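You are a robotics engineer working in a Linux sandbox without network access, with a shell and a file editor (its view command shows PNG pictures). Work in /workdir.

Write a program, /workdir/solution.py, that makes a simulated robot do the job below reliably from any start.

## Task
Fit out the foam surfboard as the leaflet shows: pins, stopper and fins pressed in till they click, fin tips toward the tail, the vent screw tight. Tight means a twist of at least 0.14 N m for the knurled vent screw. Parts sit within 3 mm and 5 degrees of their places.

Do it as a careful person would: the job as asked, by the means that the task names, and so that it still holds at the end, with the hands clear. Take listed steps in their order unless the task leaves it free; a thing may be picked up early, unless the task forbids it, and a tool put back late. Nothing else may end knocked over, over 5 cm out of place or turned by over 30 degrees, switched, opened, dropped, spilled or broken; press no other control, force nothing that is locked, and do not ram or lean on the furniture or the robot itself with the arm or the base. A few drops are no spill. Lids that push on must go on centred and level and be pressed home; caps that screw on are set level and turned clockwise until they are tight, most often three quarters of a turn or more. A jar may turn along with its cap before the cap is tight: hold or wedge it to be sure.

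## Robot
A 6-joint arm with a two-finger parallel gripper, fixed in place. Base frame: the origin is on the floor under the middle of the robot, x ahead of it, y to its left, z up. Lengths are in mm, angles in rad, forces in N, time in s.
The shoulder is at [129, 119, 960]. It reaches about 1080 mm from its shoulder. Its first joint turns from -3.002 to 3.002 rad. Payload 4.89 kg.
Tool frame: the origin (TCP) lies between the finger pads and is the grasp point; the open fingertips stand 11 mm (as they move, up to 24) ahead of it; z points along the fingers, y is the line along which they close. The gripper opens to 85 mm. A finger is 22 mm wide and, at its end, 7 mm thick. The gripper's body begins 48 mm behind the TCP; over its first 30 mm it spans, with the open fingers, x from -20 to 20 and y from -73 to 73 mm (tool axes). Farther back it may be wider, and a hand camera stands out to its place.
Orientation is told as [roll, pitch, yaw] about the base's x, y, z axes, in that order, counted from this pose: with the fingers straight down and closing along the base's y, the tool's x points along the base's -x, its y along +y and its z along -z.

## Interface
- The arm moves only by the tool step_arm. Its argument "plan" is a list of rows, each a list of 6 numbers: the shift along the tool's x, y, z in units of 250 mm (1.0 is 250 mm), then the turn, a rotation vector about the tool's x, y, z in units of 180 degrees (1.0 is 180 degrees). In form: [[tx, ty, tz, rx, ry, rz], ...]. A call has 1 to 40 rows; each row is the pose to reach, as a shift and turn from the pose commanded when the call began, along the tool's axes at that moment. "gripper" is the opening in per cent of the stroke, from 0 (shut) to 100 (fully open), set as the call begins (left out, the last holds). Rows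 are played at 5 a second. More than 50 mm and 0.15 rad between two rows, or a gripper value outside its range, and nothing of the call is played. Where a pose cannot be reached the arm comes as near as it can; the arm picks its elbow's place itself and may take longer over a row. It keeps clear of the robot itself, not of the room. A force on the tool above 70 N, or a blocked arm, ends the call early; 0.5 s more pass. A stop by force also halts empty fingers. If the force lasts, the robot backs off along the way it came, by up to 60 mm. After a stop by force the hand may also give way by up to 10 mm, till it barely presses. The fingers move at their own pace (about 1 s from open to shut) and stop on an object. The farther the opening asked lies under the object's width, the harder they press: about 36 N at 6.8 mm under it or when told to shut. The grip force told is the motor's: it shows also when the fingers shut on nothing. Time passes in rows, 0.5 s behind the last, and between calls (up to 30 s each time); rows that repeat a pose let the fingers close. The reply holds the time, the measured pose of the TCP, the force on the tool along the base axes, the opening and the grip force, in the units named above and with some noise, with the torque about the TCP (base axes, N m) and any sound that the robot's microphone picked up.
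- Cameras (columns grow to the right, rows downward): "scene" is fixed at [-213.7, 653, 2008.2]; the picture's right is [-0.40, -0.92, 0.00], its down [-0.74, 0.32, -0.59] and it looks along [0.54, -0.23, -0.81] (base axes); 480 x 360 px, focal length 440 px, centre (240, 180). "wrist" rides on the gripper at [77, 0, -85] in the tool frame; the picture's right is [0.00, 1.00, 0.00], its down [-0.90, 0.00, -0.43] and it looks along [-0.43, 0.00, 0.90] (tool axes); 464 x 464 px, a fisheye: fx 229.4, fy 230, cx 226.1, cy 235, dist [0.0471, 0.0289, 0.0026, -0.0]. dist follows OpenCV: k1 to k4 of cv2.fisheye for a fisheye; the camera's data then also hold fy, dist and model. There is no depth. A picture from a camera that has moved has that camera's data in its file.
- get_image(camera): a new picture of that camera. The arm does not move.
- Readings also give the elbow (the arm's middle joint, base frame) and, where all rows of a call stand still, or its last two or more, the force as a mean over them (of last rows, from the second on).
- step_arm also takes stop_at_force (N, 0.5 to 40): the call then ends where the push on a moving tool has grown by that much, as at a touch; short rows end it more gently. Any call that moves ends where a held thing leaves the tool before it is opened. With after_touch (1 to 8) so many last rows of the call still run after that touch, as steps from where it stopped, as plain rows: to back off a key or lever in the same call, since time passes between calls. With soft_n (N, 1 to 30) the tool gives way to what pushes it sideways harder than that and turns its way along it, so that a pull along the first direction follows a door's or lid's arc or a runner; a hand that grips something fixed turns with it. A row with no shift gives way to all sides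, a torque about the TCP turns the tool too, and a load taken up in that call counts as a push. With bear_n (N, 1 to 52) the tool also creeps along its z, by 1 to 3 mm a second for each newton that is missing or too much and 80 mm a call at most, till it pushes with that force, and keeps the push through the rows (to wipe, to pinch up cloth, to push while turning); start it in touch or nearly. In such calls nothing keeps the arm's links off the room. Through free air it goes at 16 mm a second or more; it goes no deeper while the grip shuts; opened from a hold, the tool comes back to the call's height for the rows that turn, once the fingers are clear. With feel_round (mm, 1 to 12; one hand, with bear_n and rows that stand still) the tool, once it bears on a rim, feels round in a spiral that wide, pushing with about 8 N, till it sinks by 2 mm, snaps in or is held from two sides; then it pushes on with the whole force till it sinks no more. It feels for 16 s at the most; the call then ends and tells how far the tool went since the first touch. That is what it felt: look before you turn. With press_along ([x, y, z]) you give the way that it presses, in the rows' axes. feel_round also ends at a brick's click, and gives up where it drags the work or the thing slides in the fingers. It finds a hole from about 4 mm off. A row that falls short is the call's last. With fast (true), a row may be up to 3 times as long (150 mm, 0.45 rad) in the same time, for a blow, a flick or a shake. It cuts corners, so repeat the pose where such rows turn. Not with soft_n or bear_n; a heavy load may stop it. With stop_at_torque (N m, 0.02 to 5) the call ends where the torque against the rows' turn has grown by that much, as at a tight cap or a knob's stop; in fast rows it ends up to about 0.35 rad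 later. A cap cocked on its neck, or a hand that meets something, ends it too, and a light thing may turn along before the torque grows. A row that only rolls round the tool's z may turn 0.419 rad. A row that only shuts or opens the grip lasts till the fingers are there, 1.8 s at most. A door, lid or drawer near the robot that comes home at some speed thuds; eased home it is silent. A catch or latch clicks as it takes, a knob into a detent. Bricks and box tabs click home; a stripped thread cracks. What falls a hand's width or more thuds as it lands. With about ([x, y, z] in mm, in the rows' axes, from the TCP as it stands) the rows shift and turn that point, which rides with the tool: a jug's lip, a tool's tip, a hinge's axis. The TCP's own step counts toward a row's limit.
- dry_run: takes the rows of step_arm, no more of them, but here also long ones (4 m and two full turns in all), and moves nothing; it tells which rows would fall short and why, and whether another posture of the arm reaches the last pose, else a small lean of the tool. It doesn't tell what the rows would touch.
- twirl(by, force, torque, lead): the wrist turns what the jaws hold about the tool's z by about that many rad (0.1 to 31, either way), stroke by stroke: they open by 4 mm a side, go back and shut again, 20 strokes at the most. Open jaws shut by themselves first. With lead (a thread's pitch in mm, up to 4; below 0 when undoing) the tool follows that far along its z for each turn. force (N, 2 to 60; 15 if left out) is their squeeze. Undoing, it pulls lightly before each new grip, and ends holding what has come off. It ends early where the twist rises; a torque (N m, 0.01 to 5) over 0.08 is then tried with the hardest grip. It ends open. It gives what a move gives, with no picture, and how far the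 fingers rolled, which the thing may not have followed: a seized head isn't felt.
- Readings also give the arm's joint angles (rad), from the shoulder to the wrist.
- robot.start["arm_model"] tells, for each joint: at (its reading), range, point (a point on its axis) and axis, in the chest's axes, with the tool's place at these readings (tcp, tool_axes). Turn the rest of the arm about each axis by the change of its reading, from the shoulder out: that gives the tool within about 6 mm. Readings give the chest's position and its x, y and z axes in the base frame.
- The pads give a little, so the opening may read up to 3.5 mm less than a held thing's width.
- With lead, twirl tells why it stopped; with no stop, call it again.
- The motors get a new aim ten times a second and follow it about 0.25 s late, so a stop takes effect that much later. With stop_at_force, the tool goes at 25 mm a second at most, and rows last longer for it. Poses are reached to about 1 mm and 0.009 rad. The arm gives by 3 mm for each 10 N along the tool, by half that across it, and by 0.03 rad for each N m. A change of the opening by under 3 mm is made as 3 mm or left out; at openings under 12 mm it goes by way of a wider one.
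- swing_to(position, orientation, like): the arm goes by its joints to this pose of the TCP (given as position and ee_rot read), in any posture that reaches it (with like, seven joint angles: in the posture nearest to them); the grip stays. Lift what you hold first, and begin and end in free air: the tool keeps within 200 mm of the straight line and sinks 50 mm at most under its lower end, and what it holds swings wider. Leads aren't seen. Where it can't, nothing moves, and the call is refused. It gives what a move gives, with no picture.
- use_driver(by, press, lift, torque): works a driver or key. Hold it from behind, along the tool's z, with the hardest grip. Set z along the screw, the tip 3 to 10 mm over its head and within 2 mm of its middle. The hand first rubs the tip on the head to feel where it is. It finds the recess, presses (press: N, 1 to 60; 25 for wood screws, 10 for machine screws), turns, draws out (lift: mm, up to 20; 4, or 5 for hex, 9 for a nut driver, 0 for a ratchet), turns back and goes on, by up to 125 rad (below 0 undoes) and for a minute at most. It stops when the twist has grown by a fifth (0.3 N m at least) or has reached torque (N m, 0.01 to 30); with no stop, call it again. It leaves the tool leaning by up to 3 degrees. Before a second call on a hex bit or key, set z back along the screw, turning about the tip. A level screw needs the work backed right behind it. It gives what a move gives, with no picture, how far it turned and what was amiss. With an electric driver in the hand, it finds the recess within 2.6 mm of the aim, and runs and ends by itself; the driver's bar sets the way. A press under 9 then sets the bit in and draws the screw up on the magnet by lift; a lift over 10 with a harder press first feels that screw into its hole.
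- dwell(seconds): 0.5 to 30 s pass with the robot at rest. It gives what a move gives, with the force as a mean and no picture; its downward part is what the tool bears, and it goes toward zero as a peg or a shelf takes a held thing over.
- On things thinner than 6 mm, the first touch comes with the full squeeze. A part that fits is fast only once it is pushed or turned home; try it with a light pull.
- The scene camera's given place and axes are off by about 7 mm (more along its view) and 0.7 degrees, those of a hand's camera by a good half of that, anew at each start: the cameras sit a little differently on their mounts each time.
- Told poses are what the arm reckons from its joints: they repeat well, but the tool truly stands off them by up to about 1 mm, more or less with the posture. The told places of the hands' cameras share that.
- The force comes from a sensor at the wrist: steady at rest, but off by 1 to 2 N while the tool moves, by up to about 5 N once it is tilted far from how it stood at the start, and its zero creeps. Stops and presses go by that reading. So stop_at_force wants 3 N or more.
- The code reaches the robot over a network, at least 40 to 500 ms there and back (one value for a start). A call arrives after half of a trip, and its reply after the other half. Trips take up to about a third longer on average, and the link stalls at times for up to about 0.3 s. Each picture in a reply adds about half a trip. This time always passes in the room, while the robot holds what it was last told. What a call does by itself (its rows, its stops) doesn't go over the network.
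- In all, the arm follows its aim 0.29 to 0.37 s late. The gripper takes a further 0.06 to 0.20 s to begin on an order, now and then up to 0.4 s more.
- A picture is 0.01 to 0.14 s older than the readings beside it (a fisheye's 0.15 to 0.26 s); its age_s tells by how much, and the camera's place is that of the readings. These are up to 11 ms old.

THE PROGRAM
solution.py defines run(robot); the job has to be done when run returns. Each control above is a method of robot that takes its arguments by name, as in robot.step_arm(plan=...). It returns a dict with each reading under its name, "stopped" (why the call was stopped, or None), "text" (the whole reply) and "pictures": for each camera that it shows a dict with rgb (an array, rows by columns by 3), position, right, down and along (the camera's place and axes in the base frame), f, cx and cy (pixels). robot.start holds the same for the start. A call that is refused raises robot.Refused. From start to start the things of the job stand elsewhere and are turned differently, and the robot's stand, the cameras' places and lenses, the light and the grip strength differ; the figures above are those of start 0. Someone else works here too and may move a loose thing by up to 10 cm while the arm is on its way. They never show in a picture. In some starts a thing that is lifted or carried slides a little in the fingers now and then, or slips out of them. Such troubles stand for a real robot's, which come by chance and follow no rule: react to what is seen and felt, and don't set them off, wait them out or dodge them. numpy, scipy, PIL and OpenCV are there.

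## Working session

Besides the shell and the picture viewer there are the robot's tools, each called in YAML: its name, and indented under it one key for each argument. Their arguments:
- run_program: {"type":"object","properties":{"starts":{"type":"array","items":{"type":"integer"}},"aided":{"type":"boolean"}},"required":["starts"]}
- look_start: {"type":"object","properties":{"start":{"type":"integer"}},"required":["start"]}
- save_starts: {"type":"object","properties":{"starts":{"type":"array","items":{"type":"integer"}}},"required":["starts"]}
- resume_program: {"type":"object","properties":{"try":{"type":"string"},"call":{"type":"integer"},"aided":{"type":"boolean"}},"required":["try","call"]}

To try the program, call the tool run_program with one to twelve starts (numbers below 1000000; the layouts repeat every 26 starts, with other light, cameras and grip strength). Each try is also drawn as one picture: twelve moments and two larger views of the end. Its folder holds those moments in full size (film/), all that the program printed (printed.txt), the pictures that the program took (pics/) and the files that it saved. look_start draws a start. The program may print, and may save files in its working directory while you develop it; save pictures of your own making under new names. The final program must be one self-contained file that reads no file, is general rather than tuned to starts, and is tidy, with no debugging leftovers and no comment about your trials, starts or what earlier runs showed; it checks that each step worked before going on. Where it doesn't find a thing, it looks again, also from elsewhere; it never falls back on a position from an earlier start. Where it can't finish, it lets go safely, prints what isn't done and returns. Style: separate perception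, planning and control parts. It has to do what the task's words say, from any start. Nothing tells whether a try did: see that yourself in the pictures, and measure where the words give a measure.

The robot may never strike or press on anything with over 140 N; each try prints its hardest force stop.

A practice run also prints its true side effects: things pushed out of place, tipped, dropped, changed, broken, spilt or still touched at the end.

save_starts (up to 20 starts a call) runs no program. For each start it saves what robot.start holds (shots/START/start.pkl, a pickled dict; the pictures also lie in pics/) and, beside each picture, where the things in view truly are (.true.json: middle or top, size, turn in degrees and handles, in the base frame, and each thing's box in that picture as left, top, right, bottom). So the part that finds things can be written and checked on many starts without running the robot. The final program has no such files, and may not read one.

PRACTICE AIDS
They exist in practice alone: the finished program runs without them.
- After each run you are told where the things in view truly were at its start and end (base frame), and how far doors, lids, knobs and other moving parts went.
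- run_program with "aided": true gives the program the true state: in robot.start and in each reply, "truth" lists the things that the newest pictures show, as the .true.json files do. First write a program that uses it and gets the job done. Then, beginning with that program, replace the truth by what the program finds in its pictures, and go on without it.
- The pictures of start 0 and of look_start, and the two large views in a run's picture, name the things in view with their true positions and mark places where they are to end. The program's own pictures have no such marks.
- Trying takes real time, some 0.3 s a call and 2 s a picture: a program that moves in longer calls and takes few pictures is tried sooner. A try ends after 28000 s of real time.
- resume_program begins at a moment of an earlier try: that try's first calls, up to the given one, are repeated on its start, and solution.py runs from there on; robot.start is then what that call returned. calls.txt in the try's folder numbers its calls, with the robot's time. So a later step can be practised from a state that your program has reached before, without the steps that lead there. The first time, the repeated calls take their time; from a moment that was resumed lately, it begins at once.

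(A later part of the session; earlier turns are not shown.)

```bash
cd /workdir; ls; wc -l src/* dev/*; cat mk.sh
```

```text
dev
mk.sh
pics
runs
shots
solution.py
src
start0
tmp
  172 src/1_geometry.py
  201 src/2_models.py
  121 src/3_views.py
  134 src/4_board.py
  203 src/5_parts.py
  334 src/6_planning.py
  301 src/7_control.py
  224 src/8_job.py
   74 dev/base.py
   28 dev/drop.py
   18 dev/e1.py
   40 dev/e2.py
   11 dev/e3.py
   14 dev/e4.py
   31 dev/e5.py
   31 dev/log.py
   35 dev/t1.py
 1972 total
#!/bin/bash
# mk.sh [extra files]: solution.py = src/* + extras
cd /workdir; cat src/[0-9]_*.py "$@" > solution.py; python3 -c "import ast;ast.parse(open('solution.py').read())" && wc -l solution.py
```

```bash
cd /workdir; cat src/0_* src/1_* src/2_*
```

```text
"""Fit out a foam surfboard as its leaflet shows.

The order is: three fin boxes, six pins, the vent screw, the leash stopper,
two side fins, the centre fin. Everything is found with the wrist camera.

Lengths are in mm, angles in rad and poses are 4 x 4 matrices. Once the board
is found, all poses are in the board's frame: the origin lies on the deck in
the middle of the centre pocket, x points to the nose and z up.
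"""
import itertools
import math
from collections import Counter
from dataclasses import dataclass, replace
from functools import cached_property, lru_cache

import cv2
import numpy as np
from scipy import ndimage
from scipy.optimize import least_squares, minimize
from scipy.spatial import ConvexHull
from scipy.spatial.transform import Rotation

# =============================================================================
# Geometry
# =============================================================================

X, Y, Z = np.eye(3)
DOWN = np.diag([-1.0, 1.0, -1.0])


def unit(vectors):
    return vectors / (np.linalg.norm(vectors, axis=-1, keepdims=True) + 1e-12)


def turn(vector):
    return Rotation.from_rotvec(vector).as_matrix()


def turn_vector(rotation):
    return Rotation.from_matrix(rotation).as_rotvec()


def wrap(angle):
    return (angle + math.pi) % (2 * math.pi) - math.pi


def pose(position=(0, 0, 0), rotation=np.eye(3)):
    matrix = np.eye(4)
    matrix[:3, :3], matrix[:3, 3] = rotation, position
    return matrix


def inverse(frame):
    return pose(-frame[:3, 3] @ frame[:3, :3], frame[:3, :3].T)


def place(frame, points):
    return points @ frame[:3, :3].T + frame[:3, 3]


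def shifted(frame, shift):
    return pose(frame[:3, 3] + shift, frame[:3, :3])


def nudged(frame, change):
    """The frame after a shift and a turn along its own axes."""
    return frame @ pose(change[:3], turn(change[3:]))


def distance(first, second):
    return float(np.linalg.norm(first[:3, 3] - second[:3, 3]))


def lean(frame):
    """The angle between a frame's z and the vertical."""
    return math.acos(np.clip(frame[2, 2], -1, 1))


def heading(frame):
    return math.atan2(frame[1, 0] - frame[0, 1], frame[0, 0] + frame[1, 1])


def swing(start, end):
    """The smallest rotation that takes one direction into another."""
    axis = np.cross(start, end)
    return turn(unit(axis) * math.atan2(np.linalg.norm(axis), start @ end))


class Solid:
    """A convex body, known by its corners and by the planes of its faces."""

    def __init__(self, corners, planes=None):
        self.corners = np.asarray(corners, float)
        if planes is None:
            planes = np.unique(ConvexHull(self.corners).equations.round(5), axis=0)
        self.planes = planes

    def placed(self, frame):
        return Solid(place(frame, self.corners), self.planes @ inverse(frame))

    @cached_property
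    def bounds(self):
        return self.corners.min(axis=0), self.corners.max(axis=0)

    def gap(self, points):
        """How far points lie outside it, at the least; negative inside."""
        return (points @ self.planes[:, :3].T + self.planes[:, 3]).max(axis=-1)

    def entry(self, eye, rays, margin=0.0):
        """Where rays from an eye enter it, in ray lengths; infinite for a miss."""
        height = self.planes[:, :3] @ eye + self.planes[:, 3] - margin
        slope = rays @ self.planes[:, :3].T
        slope = np.where(np.abs(slope) < 1e-9, 1e-9, slope)
        crossing = -height / slope
        enter = np.where(slope < 0, crossing, 0).max(axis=-1)
        leave = np.where(slope > 0, crossing, np.inf).min(axis=-1)
        return np.where(enter < leave, enter, np.inf)

    def outline(self, eye, spacing):
        """Points on its silhouette, `spacing` rad apart, and the way out at each."""
        rays = self.corners - eye
        axis = unit(unit(rays).mean(axis=0))
        flat = rays @ swing(Z, axis)[:, :2] / np.maximum(rays @ axis, 1e-3)[:, None]
        ring = rays[cv2.convexHull(flat.astype(np.float32), returnPoints=False).ravel()]
        sides = np.roll(ring, -1, axis=0) - ring
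        spans = np.linalg.norm(np.roll(unit(ring), -1, axis=0) - unit(ring), axis=1)
        ends = np.cumsum(spans)
        count = max(8, int(ends[-1] / spacing))
        marks = (np.arange(count) + 0.5) * ends[-1] / count
        index = np.searchsorted(ends, marks)
        share = 1 - (ends[index] - marks) / spans[index]
        points = ring[index] + sides[index] * share[:, None]
        return points + eye, unit(np.cross(sides[index], points))


def block(low, high):
    return Solid(list(itertools.product(*zip(low, high))))


def prism(outline, bottom, top):
    return Solid([(x, y, z) for x, y in outline for z in (bottom, top)])


def lathe(profile, sides=24):
    """A round body about z from its (radius, height) pairs."""
    angles = np.arange(sides) * 2 * math.pi / sides
    return Solid([(r * math.cos(a), r * math.sin(a), z) for r, z in profile for a in angles])


def lattice(low, high, step):
    """Evenly spaced points that fill a box, as an array of x by y by z by 3."""
    axes = [np.linspace(a, b, max(1, round((b - a) / step) + 1)) for a, b in zip(low, high)]
    return np.stack(np.meshgrid(*axes, indexing="ij"), axis=-1)


def gap_to(solids, points):
    return np.min([solid.gap(points) for solid in solids], axis=0)


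def skin(solids, step):
    """Points that cover the faces of some solids, about `step` apart."""
    points = []
    for solid in solids:
        for a, b, c in solid.corners[ConvexHull(solid.corners).simplices]:
            count = math.ceil(2 * max(np.linalg.norm(side) for side in (b - a, c - a, c - b)) / step)
            points += [a + (i * (b - a) + j * (c - a)) / count
                       for i in range(count + 1) for j in range(count + 1 - i)]
    points = np.array(points)
    _, kept = np.unique(np.rint(points / step), axis=0, return_index=True)
    return np.vstack([points[kept]] + [solid.corners for solid in solids])


# =============================================================================
# Models: the hand, the parts and the board
# =============================================================================

CAMERA = np.array([77.0, 0.0, -85.0])
FULL_OPENING = 85.0
FLANGE = 8.0


def fingertip(opening):
    """How far the fingertips stand ahead of the TCP: the fingers swing on links."""
    return math.sqrt(57.5 ** 2 - (opening / 2 - 5.7) ** 2) - 33


def hand_solids(opening):
    """The fingers, their links and the gripper's body, in the tool's frame."""
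    y, z = opening / 2, fingertip(opening)
    knuckle = 61 + 8 * math.sin(opening / FULL_OPENING * math.pi / 2)
    back = -68 - opening / 4
    links = [
        (11.0, [(y, z), (y + 7, z), (y + 14, z - 38), (y, z - 38)]),
        (11.0, [(y + 6, z - 36), (y + 14, z - 36), (y + 33, z - 48), (y + 33, z - 57), (y + 6, z - 52)]),
        (19.5, [(y + 5, z - 46), (y + 18, z - 44), (19, -88), (4, -84)]),
        (12.0, [(y + 33, z - 48), (y + 20, z - 50), (30, -98), (knuckle, back - 12), (knuckle + 4, back)]),
    ]
    solids = [Solid([(x, side * a, b) for x in (-half, half) for a, b in shape])
              for half, shape in links for side in (-1, 1)]
    palm = [(x, a, -54) for x in (-20, 20) for a in (-22, 22)]
    body = lathe([(39, -72), (39, -150)], sides=12)
    return solids + [Solid(np.vstack([palm, body.corners]))]


@lru_cache(maxsize=None)
def hand_balls(opening):
    """The hand with its camera and mounting as balls: their centres and radii."""
    points = skin(hand_solids(opening), 8)
    balls = [(*CAMERA + (4, 0, -9), 27), (55, 0, -112, 18), (0, 0, -165, 46), (0, 0, -200, 48)]
    balls = np.vstack([np.column_stack([points, np.zeros(len(points))]), balls])
    return balls[:, :3], balls[:, 3]


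@dataclass(frozen=True)
class Grip:
    """Where the pads can meet a part: the point between them and the line along which they close."""
    point: tuple
    axis: tuple
    width: float
    cost: float = 0.0


@dataclass(frozen=True, eq=False)
class Kind:
    """A sort of part. Its origin is the middle of the face that it is seated on."""
    name: str
    form: str       # "box", "plug" (a round head on a shank) or "fin"
    colour: str
    solids: tuple
    height: float   # above its origin
    depth: float    # below its origin
    tips: float     # the height of the fingertips when it is held for fitting
    grips: tuple    # the one for fitting first
    rests: tuple    # the tilts that it can lie at, as rotation vectors; upright first
    symmetry: int   # how many turns about its z leave it as it was

    @property
    def width(self):
        return self.grips[0].width

    @cached_property
    def corners(self):
        return np.vstack([solid.corners for solid in self.solids])

    @cached_property
    def skin(self):
        return skin(self.solids, 6)

    def alike(self, frame):
        """All the poses that look like this one."""
        return [frame @ pose(rotation=turn(Z * 2 * math.pi * k / self.symmetry)) for k in range(self.symmetry)]


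def box_kind():
    outline = [(a * x, b * y) for x, y in ((78, 8), (69, 17)) for a in (-1, 1) for b in (-1, 1)]
    solids = (prism(outline, 0, FLANGE), block((-50, -11, -16), (50, 11, 0)))
    grips = [Grip((x, 0, 4), (0, 1, 0), 34, abs(x) / 100) for x in (0, -20, 20, -40, 40, -58, 58)]
    grips += [Grip((x, 0, -12), (0, 1, 0), 22, 0.5 + abs(x) / 100) for x in (0, -35, 35)]
    grips += [Grip((x, 8, -4), (0, 0, 1), 24, 0.5 + abs(x) / 100) for x in (0, -35, 35)]
    return Kind("fin box", "box", "black", solids, height=FLANGE, depth=16, tips=-4, grips=tuple(grips),
                rests=(0 * X, 1.22 * X, math.pi * X), symmetry=2)


def plug_kind(name, colour, head, height, shank, depth):
    solids = (lathe([(head / 2, 0), (head / 2, height - 1), (head / 2 - 1, height)]),
              lathe([(shank / 2, 0), (shank / 2, 2 - depth), (shank / 2 - 1.2, -depth)], sides=12))
    leaning = math.atan2(depth, (head - shank) / 2 + 1.2)
    return Kind(name, "plug", colour, solids, height, depth, tips=1.5,
                grips=(Grip((0, 0, height / 2), (0, 1, 0), head),),
                rests=(0 * Y, leaning * Y, math.pi / 2 * Y, math.pi * Y), symmetry=24)


def fin_kind(name, colour, height):
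    """A swept blade on a tab; each section is (share of the height, rear edge, front edge)."""
    sections = [(0, -46.4, 49), (0.17, -40.5, 42.4), (0.32, -39.3, 33), (0.48, -41.9, 22.2),
                (0.67, -50.4, 4.2), (0.82, -61.3, -17.7), (0.94, -69, -42.2), (0.995, -66.5, -57.5)]

    def blade(first, last):
        return Solid([(x, side * y, share * height)
                      for share, rear, front in sections[first:last + 1] for side in (-1, 1)
                      for x, y in ((rear, 0.6), ((rear + 2 * front) / 3, 3.5 - share), (front, 1.2))])

    solids = [blade(*span) for span in ((0, 1), (1, 2), (2, 3), (3, 4), (4, 7))]
    solids.append(block((-38.5, -3.2, -15), (38.5, 3.2, 0)))
    grips = [Grip((0, 0, 48), (0, 1, 0), 7)]
    for (low, rear, _), (high, _, front) in (sections[3:5], sections[2:4]):
        span = np.array([front - rear, 0, (high - low) * height])
        grips.append(Grip(tuple((rear, 0, low * height) + span / 2), tuple(unit(span)), np.linalg.norm(span) + 2, 0.5))
    return Kind(name, "fin", colour, tuple(solids), height, depth=15, tips=32, grips=tuple(grips),
                rests=(0 * X, math.pi / 2 * X, -math.pi / 2 * X, 0.25 * Y, -0.25 * Y), symmetry=1)


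BOX = box_kind()
PIN = plug_kind("pin", "red", 18, 13, 6, 20)
VENT = plug_kind("vent screw", "brass", 27.5, 14, 10, 12)
STOPPER = plug_kind("leash stopper", "green", 30, 14, 12, 14)
SIDE_FIN = fin_kind("side fin", "teal", 100)
CENTRE_FIN = fin_kind("centre fin", "orange", 110)

POCKETS = {"centre": (0, 0), "left": (120, 122), "right": (120, -122)}
HOLES = {f"{name} {end}": (x + offset, y) for name, (x, y) in POCKETS.items()
         for end, offset in (("rear", -64), ("front", 64))}
VENT_RING, LEASH_RING = (155, 0), (-40, -80)
CIRCLES = [(*hole, 3.5) for hole in HOLES.values()] + [(*VENT_RING, 16), (*LEASH_RING, 17)]
FLAT_SPOTS = [(235, 0), (235, 70), (235, -70), (60, 62), (60, -62), (-45, 70)]
DECK = [(-105, 100), (-93, 117), (-50, 135), (0, 151), (50, 166), (100, 178), (150, 188),
        (200, 196), (250, 202), (380, 211), (700, 211)]
BOARD = Solid([(x - (bulge if x < 0 else 0), side * (y + bulge), z) for x, y in DECK
               for side in (-1, 1) for bulge, z in ((0, 0), (6, -12), (6, -32), (-6, -60))])


@dataclass(eq=False)
class Part:
    kind: Kind
    pose: np.ndarray
    held: bool = False
    home: np.ndarray = None     # where it stood in its holder

    @property
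    def stands(self):
        return lean(self.pose) < 0.36

    @property
    def may_be_sunk(self):
        """Whether what lies below its origin may be hidden in a holder."""
        return not self.held and self.stands

    @property
    def position(self):
        return self.pose[:3, 3]

    @property
    def middle(self):
        return place(self.pose, Z * self.kind.height / 2)

    @property
    def exposed(self):
        """Points of its skin that cannot lie in a holder."""
        points = self.kind.skin
        return place(self.pose, points[points[:, 2] >= 0] if self.may_be_sunk else points)

    @property
    def solids(self):
        return [solid.placed(self.pose) for solid in self.kind.solids]


@dataclass(eq=False)
class Seat:
    name: str
    kind: Kind
    pose: np.ndarray
    part: Part = None   # set once the part is fast

    def holds(self, part):
        """Whether a part stands in this seat's opening, however deep."""
        x, y, z = part.position - self.pose[:3, 3]
        aligned = any(abs(wrap(heading(frame))) < 0.15 for frame in part.kind.alike(part.pose))
        return (part.kind is self.kind and aligned and lean(part.pose) < (0.04 if self.kind.form == "fin" else 0.15)
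                and math.hypot(x, y) < 3 and -4 < z < self.kind.depth - 4)


def leaflet():
    """The places to be filled, in the order of the leaflet's steps."""
    def seat(name, kind, spot, height):
        return Seat(name, kind, pose((*spot, height)))

    return ([seat(f"{name} fin box", BOX, spot, 0) for name, spot in POCKETS.items()]
            + [seat(f"{name} pin", PIN, spot, FLANGE) for name, spot in HOLES.items()]
            + [seat("vent screw", VENT, VENT_RING, 0), seat("leash stopper", STOPPER, LEASH_RING, 0)]
            + [seat(f"{name} fin", SIDE_FIN, POCKETS[name], FLANGE) for name in ("right", "left")]
            + [seat("centre fin", CENTRE_FIN, POCKETS["centre"], FLANGE)])

cat: 'src/0_*': No such file or directory
```

```bash
cd /workdir; cat src/3_* src/4_* src/5_*
```

```text
# =============================================================================
# Perception: pictures
# =============================================================================

FAR = 5000.0


def ramp(values, zero, one):
    return np.clip((values - zero) / (one - zero), 0, 1)


class Camera:
    """The wrist camera's lens, and what is learnt about its mount and its colours."""

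    def __init__(self, picture):
        self.focal = np.array([picture["f"], picture.get("fy", picture["f"])])
        self.centre = np.array([picture["cx"], picture["cy"]])
        self.distortion = np.r_[np.asarray(picture["dist"], float)[::-1], 1.0]
        self.size = np.array(picture["rgb"].shape[1::-1])
        self.mount = np.eye(4)
        self.white = np.full(3, 220, np.float32)

    def pixels(self, rays):
        radius = np.hypot(rays[..., 0], rays[..., 1]) + 1e-9
        angle = np.arctan2(radius, rays[..., 2])
        scale = angle * np.polyval(self.distortion, angle ** 2) / radius
        return rays[..., :2] * scale[..., None] * self.focal + self.centre

    def rays(self, pixels):
        flat = (pixels - self.centre) / self.focal
        radius = np.linalg.norm(flat, axis=-1, keepdims=True)
        angles = np.linspace(0, 1.5, 600)
        angle = np.interp(radius, angles * np.polyval(self.distortion, angles ** 2), angles)
        return np.concatenate([unit(flat) * np.sin(angle), np.cos(angle)], axis=-1)

    def covers(self, pixels):
        """Whether pixels lie in the picture and inside the fisheye's circle."""
        inside = ((pixels >= 3) & (pixels <= self.size - 4)).all(axis=-1)
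        return inside & (np.linalg.norm(pixels - self.centre, axis=-1) < 0.55 * self.size[0])


class View:
    """One picture with the poses of the camera and the tool that took it."""

    def __init__(self, camera, picture, frame, tool, opening):
        self.camera, self.tool, self.opening = camera, tool, opening
        self.rgb = picture["rgb"].astype(np.float32)
        axes = np.column_stack([picture["right"], picture["down"], picture["along"]])
        self.told = inverse(frame) @ pose(picture["position"], Rotation.from_matrix(axes).as_matrix())
        self.pose = self.told @ camera.mount
        self.maps = {}

    @property
    def eye(self):
        return self.pose[:3, 3]

    def project(self, points):
        return self.camera.pixels((points - self.eye) @ self.pose[:3, :3])

    def rays(self, pixels):
        return self.camera.rays(pixels) @ self.pose[:3, :3].T

    @cached_property
    def hand(self):
        return [solid.placed(self.tool) for solid in hand_solids(self.opening)]

    def depths(self, solids=()):
        """For each pixel, how far the view is free of the hand and of these solids."""
        width, height = self.camera.size
        pixels = lattice((1.5, 1.5), (width - 2.5, height - 2.5), 4).transpose(1, 0, 2)
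        rays = self.rays(pixels)
        depth = np.where(self.camera.covers(pixels), FAR, 0)
        for solid, margin in [(s, 2.0) for s in self.hand] + [(s, 0.0) for s in solids]:
            depth = np.minimum(depth, solid.entry(self.eye, rays, margin))
        return cv2.resize(depth.astype(np.float32), (width, height), interpolation=cv2.INTER_NEAREST)

    @cached_property
    def clear(self):
        """1 where the picture shows the room, 0 where it shows the hand or nothing."""
        return (self.depths() == FAR).astype(np.float32)

    def sees(self, pixels):
        return sample(self.clear, pixels) > 0.9

    def likeness(self, colour):
        if colour not in self.maps:
            white = self.camera.white
            balanced = np.minimum(cv2.GaussianBlur(self.rgb, (0, 0), 0.7) / white, 255 / white.max())
            self.maps[colour] = colour_likeness(balanced, colour).astype(np.float32)
        return self.maps[colour]


def sample(image, pixels):
    """The image's values at any array of pixel positions."""
    flat = pixels.reshape(-1, 2)
    count = len(flat)
    rows = np.zeros((count // 512 + 1, 512, 2), np.float32)
    rows.reshape(-1, 2)[:count] = flat
    values = cv2.remap(image, rows, None, cv2.INTER_LINEAR)
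    return values.reshape(-1, *image.shape[2:])[:count].reshape(pixels.shape[:-1] + image.shape[2:])


def colour_likeness(rgb, colour):
    """From 0 to 1: how much each pixel looks like a part's colour; the deck is (1, 1, 1)."""
    red, green, blue = np.moveaxis(np.log(rgb + 0.035), -1, 0)
    warm, yellow = red - green, green - blue
    if colour == "red":
        return ramp(warm - yellow, 0.15, 0.4) * ramp(warm, 0.25, 0.45)
    if colour == "brass":
        return (ramp(yellow - 1.5 * warm, 0.15, 0.35) * ramp(warm, -0.15, -0.03)
                * ramp(warm - 0.3 * yellow, 0.28, 0.15))
    if colour == "orange":
        return (ramp(warm - 0.33 * np.minimum(yellow, 0.8), 0.17, 0.28)
                * ramp(warm - yellow, 0.6, 0.35))
    if colour == "green":
        return ramp(warm, -0.03, -0.15) * ramp(yellow, 0.08, 0.22)
    if colour == "teal":
        return ramp(warm - 0.6 * yellow, -0.03, -0.14) * ramp(yellow, 0.42, 0.3) * ramp(yellow, -0.24, -0.14)
    return ramp(rgb.max(axis=-1), 0.62, 0.48) * ramp(warm + yellow, 0.38, 0.2) * ramp(warm, -0.25, -0.12)


# =============================================================================
# Perception: the board, and the camera's mount
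# =============================================================================

def deck_pattern():
    """Points of the deck in and around its openings, and whether each is bare white."""
    around = [(math.cos(a), math.sin(a)) for a in np.arange(8) * math.pi / 4]
    dark = [np.add(ring, np.multiply(way, 9)) for ring in (VENT_RING, LEASH_RING) for way in around]
    bare = [np.add(ring, np.multiply(way, 27)) for ring in (VENT_RING, LEASH_RING) for way in around]
    for spot, x in itertools.product(POCKETS.values(), (-42, -14, 14, 42)):
        dark += [np.add(spot, (x, y)) for y in (-7, 7)]
        bare += [np.add(spot, (x, y)) for y in (-20, 20)]
    bare += [(x, y) for x in (20, 80, 200) for y in (-60, 60)]
    points = np.column_stack([dark + bare, np.zeros(len(dark) + len(bare))])
    return points, np.arange(len(points)) >= len(dark)


def board_pose(numbers):
    return pose(numbers[:3], turn(Z * numbers[3]))


def spot_board(view, heights):
    """The board's pose from one picture, or None: its pattern is tried round each green spot."""
    points, bare = deck_pattern()
    blue = cv2.GaussianBlur(view.rgb[..., 2], (0, 0), 1.0)
    shade = np.minimum(blue / (cv2.dilate(blue, np.ones((31, 31))) + 1), 0.9)

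    def match(spots):
        pixels = view.project(spots)
        weight = view.sees(pixels) + 1e-6
        weight /= weight.sum(axis=-1, keepdims=True)
        seen, meant = (v - (v * weight).sum(axis=-1, keepdims=True) for v in (sample(shade, pixels), bare))
        spread = np.sqrt((weight * seen ** 2).sum(axis=-1) * (weight * meant ** 2).sum(axis=-1))
        share = (weight > 1e-4).mean(axis=-1)
        return (weight * seen * meant).sum(axis=-1) / (spread + 1e-3) * np.minimum(1, share / 0.8)

    count, _, stats, centres = cv2.connectedComponentsWithStats(
        (view.likeness("green") * view.clear > 0.5).astype(np.uint8))
    yaws = np.arange(240) * math.pi / 120
    turned = np.array([(points - (*LEASH_RING, 0)) @ turn(Z * yaw).T for yaw in yaws])
    best, found = 0.68, None
    for index in sorted(range(1, count), key=lambda i: -stats[i, cv2.CC_STAT_AREA])[:10]:
        ray = view.rays(centres[index])
        if stats[index, cv2.CC_STAT_AREA] < 15 or ray[2] > -0.4:
            continue
        rings = view.eye + np.outer((heights - view.eye[2]) / ray[2], ray)
        scores = match(rings[:, None, None] + turned)
        level, yaw = np.unravel_index(scores.argmax(), scores.shape)
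        guess = np.r_[rings[level] - turn(Z * yaws[yaw]) @ (*LEASH_RING, 0), yaws[yaw]]
        fit = minimize(lambda numbers: -match(place(board_pose(numbers), points)), guess,
                       method="Nelder-Mead",
                       options={"initial_simplex": guess + np.eye(5, 4) * (4, 4, 8, 0.02), "maxfev": 150})
        if -fit.fun > best:
            best, found = -fit.fun, board_pose(fit.x)
    return found


def find_circle(view, centre, radius, reach):
    """The pixel at the middle of a dark disc of the deck that lies near `centre`, or None."""
    blue, step = np.ascontiguousarray(view.rgb[..., 2]), 0.5
    half = round(1.5 * radius + 1)
    disc = np.linalg.norm(lattice((-half, -half), (half, half), step), axis=-1) > radius
    span = np.array([half + reach, half + reach, 0])
    patch = sample(blue, view.project(centre + lattice(-span, span, step)[:, :, 0]))
    scores = cv2.matchTemplate(patch, disc.astype(np.float32), cv2.TM_CCOEFF_NORMED)
    if scores.max() < 0.7:
        return None
    centre = centre + np.r_[np.array(np.unravel_index(scores.argmax(), scores.shape)) * step - reach, 0]
    angles = np.arange(32) * math.pi / 16
    spokes = np.column_stack([np.cos(angles), np.sin(angles), np.zeros(32)])
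    radii = radius + np.arange(-25, 26) / 10
    terms = spokes + Z
    for _ in range(2):
        pixels = view.project(centre + spokes[:, None] * radii[:, None])
        if not view.sees(pixels).all():
            return None
        rise = ndimage.gaussian_filter1d(sample(blue, pixels), 5, axis=1, order=1, mode="nearest")
        edges = radii[rise.argmax(axis=1)]
        fit = least_squares(lambda x: terms @ x - edges, (0, 0, radius), loss="soft_l1", f_scale=0.2)
        centre = centre + (*fit.x[:2], 0)
    return view.project(centre) if fit.fun.std() < 0.5 else None


def calibrate(views):
    """Fit the board's pose and the camera's mount to the deck's holes and rings.

    The views are in the frame of a rough guess at the board. Gives both poses,
    or None if too few circles agree.
    """
    circles = np.array(CIRCLES, float)
    centres = circles * (1, 1, 0)
    camera = views[0].camera
    looseness = np.array([50, 50, 50, 0.5, 8, 8, 8, 0.02, 0.02, 0.02])
    numbers = np.zeros(10)

    def mounted(numbers):
        for view in views:
            view.pose = nudged(view.told @ camera.mount, numbers[4:])
        return place(board_pose(numbers), centres)

    def misses(numbers):
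        spots = mounted(numbers)
        shown = {view: view.project(spots) for view in views}
        errors = [shown[view][index] - pixel for view, index, pixel in sightings]
        return np.r_[np.ravel(errors), 0.3 * numbers / looseness]

    for reach in (18, 6, 3):
        spots = mounted(numbers)
        sightings = [(view, index, find_circle(view, spots[index], circles[index, 2], reach))
                     for view in views for index in range(len(circles))]
        sightings = [sighting for sighting in sightings if sighting[2] is not None]
        if len(sightings) < 2.5 * len(views):
            return None
        for scale in (3.0, 0.4):
            fit = least_squares(misses, numbers, loss="cauchy", f_scale=scale, x_scale=looseness)
            numbers = fit.x
    if len(sightings) < 4 * len(views) or np.median(np.abs(fit.fun)) > 0.4:
        return None
    return board_pose(numbers), nudged(camera.mount, numbers[4:])


def deck_white(views):
    """The colour of the bare deck; its hue is taken where the picture is not burnt out."""
    points, bare = deck_pattern()
    colours = []
    for view in views:
        pixels = view.project(points[bare])
        colours.append(sample(view.rgb, pixels)[view.sees(pixels)])
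    colours = np.vstack(colours)
    peaks = colours.max(axis=1)
    sound = colours[peaks <= max(245, np.percentile(peaks, 10))]
    return (np.median(sound / sound[:, 2:], axis=0) * np.median(colours[:, 2])).astype(np.float32)


# =============================================================================
# Perception: the parts
# =============================================================================

GOOD_FIT = 0.6


@dataclass
class Fit:
    pose: np.ndarray
    quality: float  # the share of the visible outline that lies on edges of the right colour
    doubt: float    # how far it could still be shifted along its x or y

    @property
    def good(self):
        return self.quality > GOOD_FIT and self.doubt < 1.5


def visible_outline(part, view, others):
    """The points of a part's silhouette that nothing hides, and the way out at each in the picture."""
    solids = part.solids
    points, ways = [], []
    for solid in solids:
        rim, way = solid.outline(view.eye, 2.0 / view.camera.focal[0])
        free = np.ones(len(rim), bool)
        for other in solids:
            if other is not solid:
                free &= np.isinf(other.entry(view.eye, rim + 0.5 * way - view.eye, 0.3))
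        points.append(rim[free])
        ways.append(way[free])
    points, ways = np.vstack(points), np.vstack(ways)
    pixels = view.project(points)
    free = view.camera.covers(pixels)
    if part.may_be_sunk:
        free &= place(inverse(part.pose), points)[:, 2] > -0.5
    for other in view.hand + list(others):
        free &= other.entry(view.eye, points - view.eye, 1.0) > 0.995
    return points[free], unit(view.project(points + 0.2 * ways) - pixels)[free]


def find_edges(view, colour, pixels, ways, reach):
    """Along each way: how many pixels off the part's colour ends, and how clearly it does."""
    offsets = np.arange(-reach - 3, reach + 3.1, 0.5)
    lines = pixels[:, None] + ways[:, None] * offsets[:, None]
    across = (ways @ [[0, 1], [-1, 0]])[:, None]
    colours = sum(sample(view.rgb, lines + k * across) for k in (-1, 0, 1)) / 3
    slope = ndimage.gaussian_filter1d(colours, 1.4, axis=1, order=1)
    contrast = np.linalg.norm(slope / (colours.mean(axis=1, keepdims=True) + 15), axis=-1)[:, 6:-6]
    like = ndimage.uniform_filter1d(sample(view.likeness(colour), lines), 3, axis=1)
    ending = np.clip(like[:, 2:-10] - like[:, 10:-2], 0, 1)
    offsets = offsets[6:-6]
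    best = (contrast * (ending + 0.05) * (1 - 0.4 * (offsets / reach) ** 2))[:, 1:-1].argmax(axis=1) + 1
    rows = np.arange(len(best))
    before, peak, after = (contrast[rows, best + k] for k in (-1, 0, 1))
    refined = np.clip(0.5 * (after - before) / np.maximum(2 * peak - before - after, 1e-6), -1, 1)
    return offsets[best] + 0.5 * refined, ramp(ending[rows, best], 0.05, 0.5) * ramp(peak, 0.005, 0.03)


def fit_part(part, views, slack, others=(), reaches=(7, 5, 3, 2, 2), axes=None):
    """Move a part's model onto its outline in the views.

    `slack` says how far it may be from where it is thought to be: three shifts
    and three turns, along its own axes or those given.
    """
    axes = part.pose if axes is None else axes
    slack, change = np.asarray(slack, float), np.zeros(6)

    def moved(change):
        return nudged(axes, change) @ inverse(axes) @ part.pose

    for reach in reaches:
        current = replace(part, pose=moved(change))
        probes = [moved(change + step) @ inverse(current.pose) for step in np.eye(6) * 1e-3]
        rows = []
        for view in views:
            points, ways = visible_outline(current, view, others)
            if len(points):
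                pixels = view.project(points)
                slopes = [((view.project(place(probe, points)) - pixels) * ways).sum(axis=1) * 1e3
                          for probe in probes]
                rows.append(np.column_stack([*slopes, *find_edges(view, part.kind.colour, pixels, ways, reach)]))
        if not rows:
            return Fit(part.pose, 0.0, FAR)
        rows = np.vstack(rows)
        slopes, offsets, clarity = rows[:, :6], rows[:, 6], rows[:, 7]
        step = np.zeros(6)
        for scale in (reach, reach / 2, reach / 3, reach / 3):
            weights = clarity / (1 + ((offsets - slopes @ step) / scale) ** 2)
            step = np.linalg.solve(slopes.T * weights @ slopes + np.diag(slack ** -2.0),
                                   slopes.T @ (weights * offsets) - change / slack ** 2)
        change += step
    support = clarity * ramp(np.abs(offsets - slopes @ step), 1.6, 0.8)
    firmness = support @ np.minimum(slopes[:, :2] ** 2, 4) + slack[:2] ** -2.0
    return Fit(moved(change), float(support.sum() / max(len(support), 16)), float(firmness.min() ** -0.5))


def slack_of(kind, shift, tilt, spin):
    return np.array([shift, shift, shift, tilt, tilt, 1e-4 if kind.form == "plug" else spin])


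def levelled(kind, frame):
    """The pose at the nearest tilt that the part can rest at."""
    up = frame[2, :3]
    ups = np.array([turn(rest)[2] for rest in kind.rests])
    if kind.form == "plug":
        ups = ups[:, 2:] * Z + np.abs(ups[:, :1]) * unit(up * (1, 1, 0))
    elif kind.form == "box":
        ups = np.vstack([ups, ups * (1, -1, 1)])
    return frame @ pose(rotation=swing(ups[(ups @ up).argmax()], up))


def fit_resting(part, views, others):
    """Fit a part whose tilt is unknown; a tilt that it can rest at is preferred."""
    kind = part.kind
    free = fit_part(part, views, slack_of(kind, 8, 0.1, 0.2), others)
    if free.quality < 0.4 * GOOD_FIT:
        return free
    if free.quality < 0.85:
        free = fit_part(Part(kind, free.pose), views, slack_of(kind, 8, 0.15, 0.2), others)
    level = fit_part(Part(kind, levelled(kind, free.pose)), views, slack_of(kind, 6, 1e-3, 0.1), others, (4, 3, 2, 2))
    return level if level.quality > free.quality - 0.07 else free


class ColourVolume:
    """A stretch of space with what several views show of each of its cells."""

    def __init__(self, views, low, high, step, solids):
        self.views, self.solids, self.step = views, solids, step
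        counts = np.ceil(np.subtract(high, low) / step)
        self.cells = lattice(low, low + counts * step, step).astype(np.float32)
        self.pixels = [view.project(self.cells).astype(np.float32) for view in views]
        self.visible = [np.linalg.norm(self.cells - view.eye, axis=-1) < sample(view.depths(solids), pixels) + 4
                        for view, pixels in zip(views, self.pixels)]

    def likeness(self, colour):
        total = sum(sample(view.likeness(colour), pixels) * visible
                    for view, pixels, visible in zip(self.views, self.pixels, self.visible))
        return (total / np.maximum(sum(self.visible), 2)) ** 2

    def guesses(self, kind, rests):
        """Poses at which the part's shape stands out in its colour, the likeliest first."""
        points = lattice(kind.corners.min(axis=0) - 12, kind.corners.max(axis=0) + 12, 2).reshape(-1, 3)
        points = np.random.default_rng(0).permutation(points[points[:, 2] > 0])
        gaps = gap_to(kind.solids, points)
        inside, outside = points[gaps < -1][:70], points[(gaps > 4) & (gaps < 9)][:70]
        middle = inside.mean(axis=0)
        border = math.ceil(np.linalg.norm(outside - middle, axis=1).max() / self.step) + 1
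        likeness = self.likeness(kind.colour)
        seeds = np.argwhere(likeness > 0.3)
        seeds = seeds[::len(seeds) // 40000 + 1]
        if not len(seeds):
            return []
        likeness = np.pad(likeness, border)
        strides = np.array(likeness.strides) // likeness.itemsize
        starts = (seeds + border) @ strides

        def mean_at(body, rotation):
            offsets = np.rint((body - middle) @ rotation.T / self.step).astype(int) @ strides
            return likeness.ravel()[starts[:, None] + offsets].mean(axis=1)

        found = []
        for rest in rests:
            round_about_z = kind.form == "plug" and abs(turn(rest)[2, 2]) > 0.99
            count = 1 if round_about_z else 18 if kind.form == "plug" else 48
            rotations = [turn(Z * k * 2 * math.pi / count) @ turn(rest) for k in range(count)]
            scores = np.array([mean_at(inside, r) - 0.7 * mean_at(outside, r) for r in rotations])
            best, which = scores.max(axis=0), scores.argmax(axis=0)
            while best.max() > 0.12:
                index = best.argmax()
                rotation, centre = rotations[which[index]], self.cells[tuple(seeds[index])]
                found.append((best[index], pose(centre - rotation @ middle, rotation)))
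                best[np.linalg.norm(seeds - seeds[index], axis=1) * self.step < 18] = 0
        return [frame for _, frame in sorted(found, key=lambda item: -item[0])]

    def fits(self, kind, rests, known, wanted):
        """Good fits of parts of a kind that are not among the known ones."""
        fits = []
        for guess in self.guesses(kind, rests)[:6 * wanted + 5 * len(rests)]:
            part = Part(kind, guess)
            certain = [Part(kind, fit.pose) for fit in fits if fit.quality > 0.9]
            if not any(overlap(part, other) for other in known + certain):
                fits.append(fit_resting(part, self.views, self.solids))
        return [fit for fit in fits
                if fit.good and gap_to(self.solids, Part(kind, fit.pose).exposed).min() > -4]


def find_parts(volumes, kind, rests, known, wanted):
    """Up to `wanted` new parts of a kind, the best fits first."""
    fits = [fit for volume in volumes for fit in volume.fits(kind, rests, known, wanted)]
    parts = []
    for fit in sorted(fits, key=lambda fit: -fit.quality):
        part = Part(kind, fit.pose)
        if not any(overlap(part, other) for other in known + parts):
            parts.append(part)
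    return parts[:wanted]


def overlap(part, other):
    """Whether two parts of one kind are so close that they must be the same."""
    return part.kind is other.kind and (
        min(gap_to(other.solids, part.middle), gap_to(part.solids, other.middle)) < 6)
```

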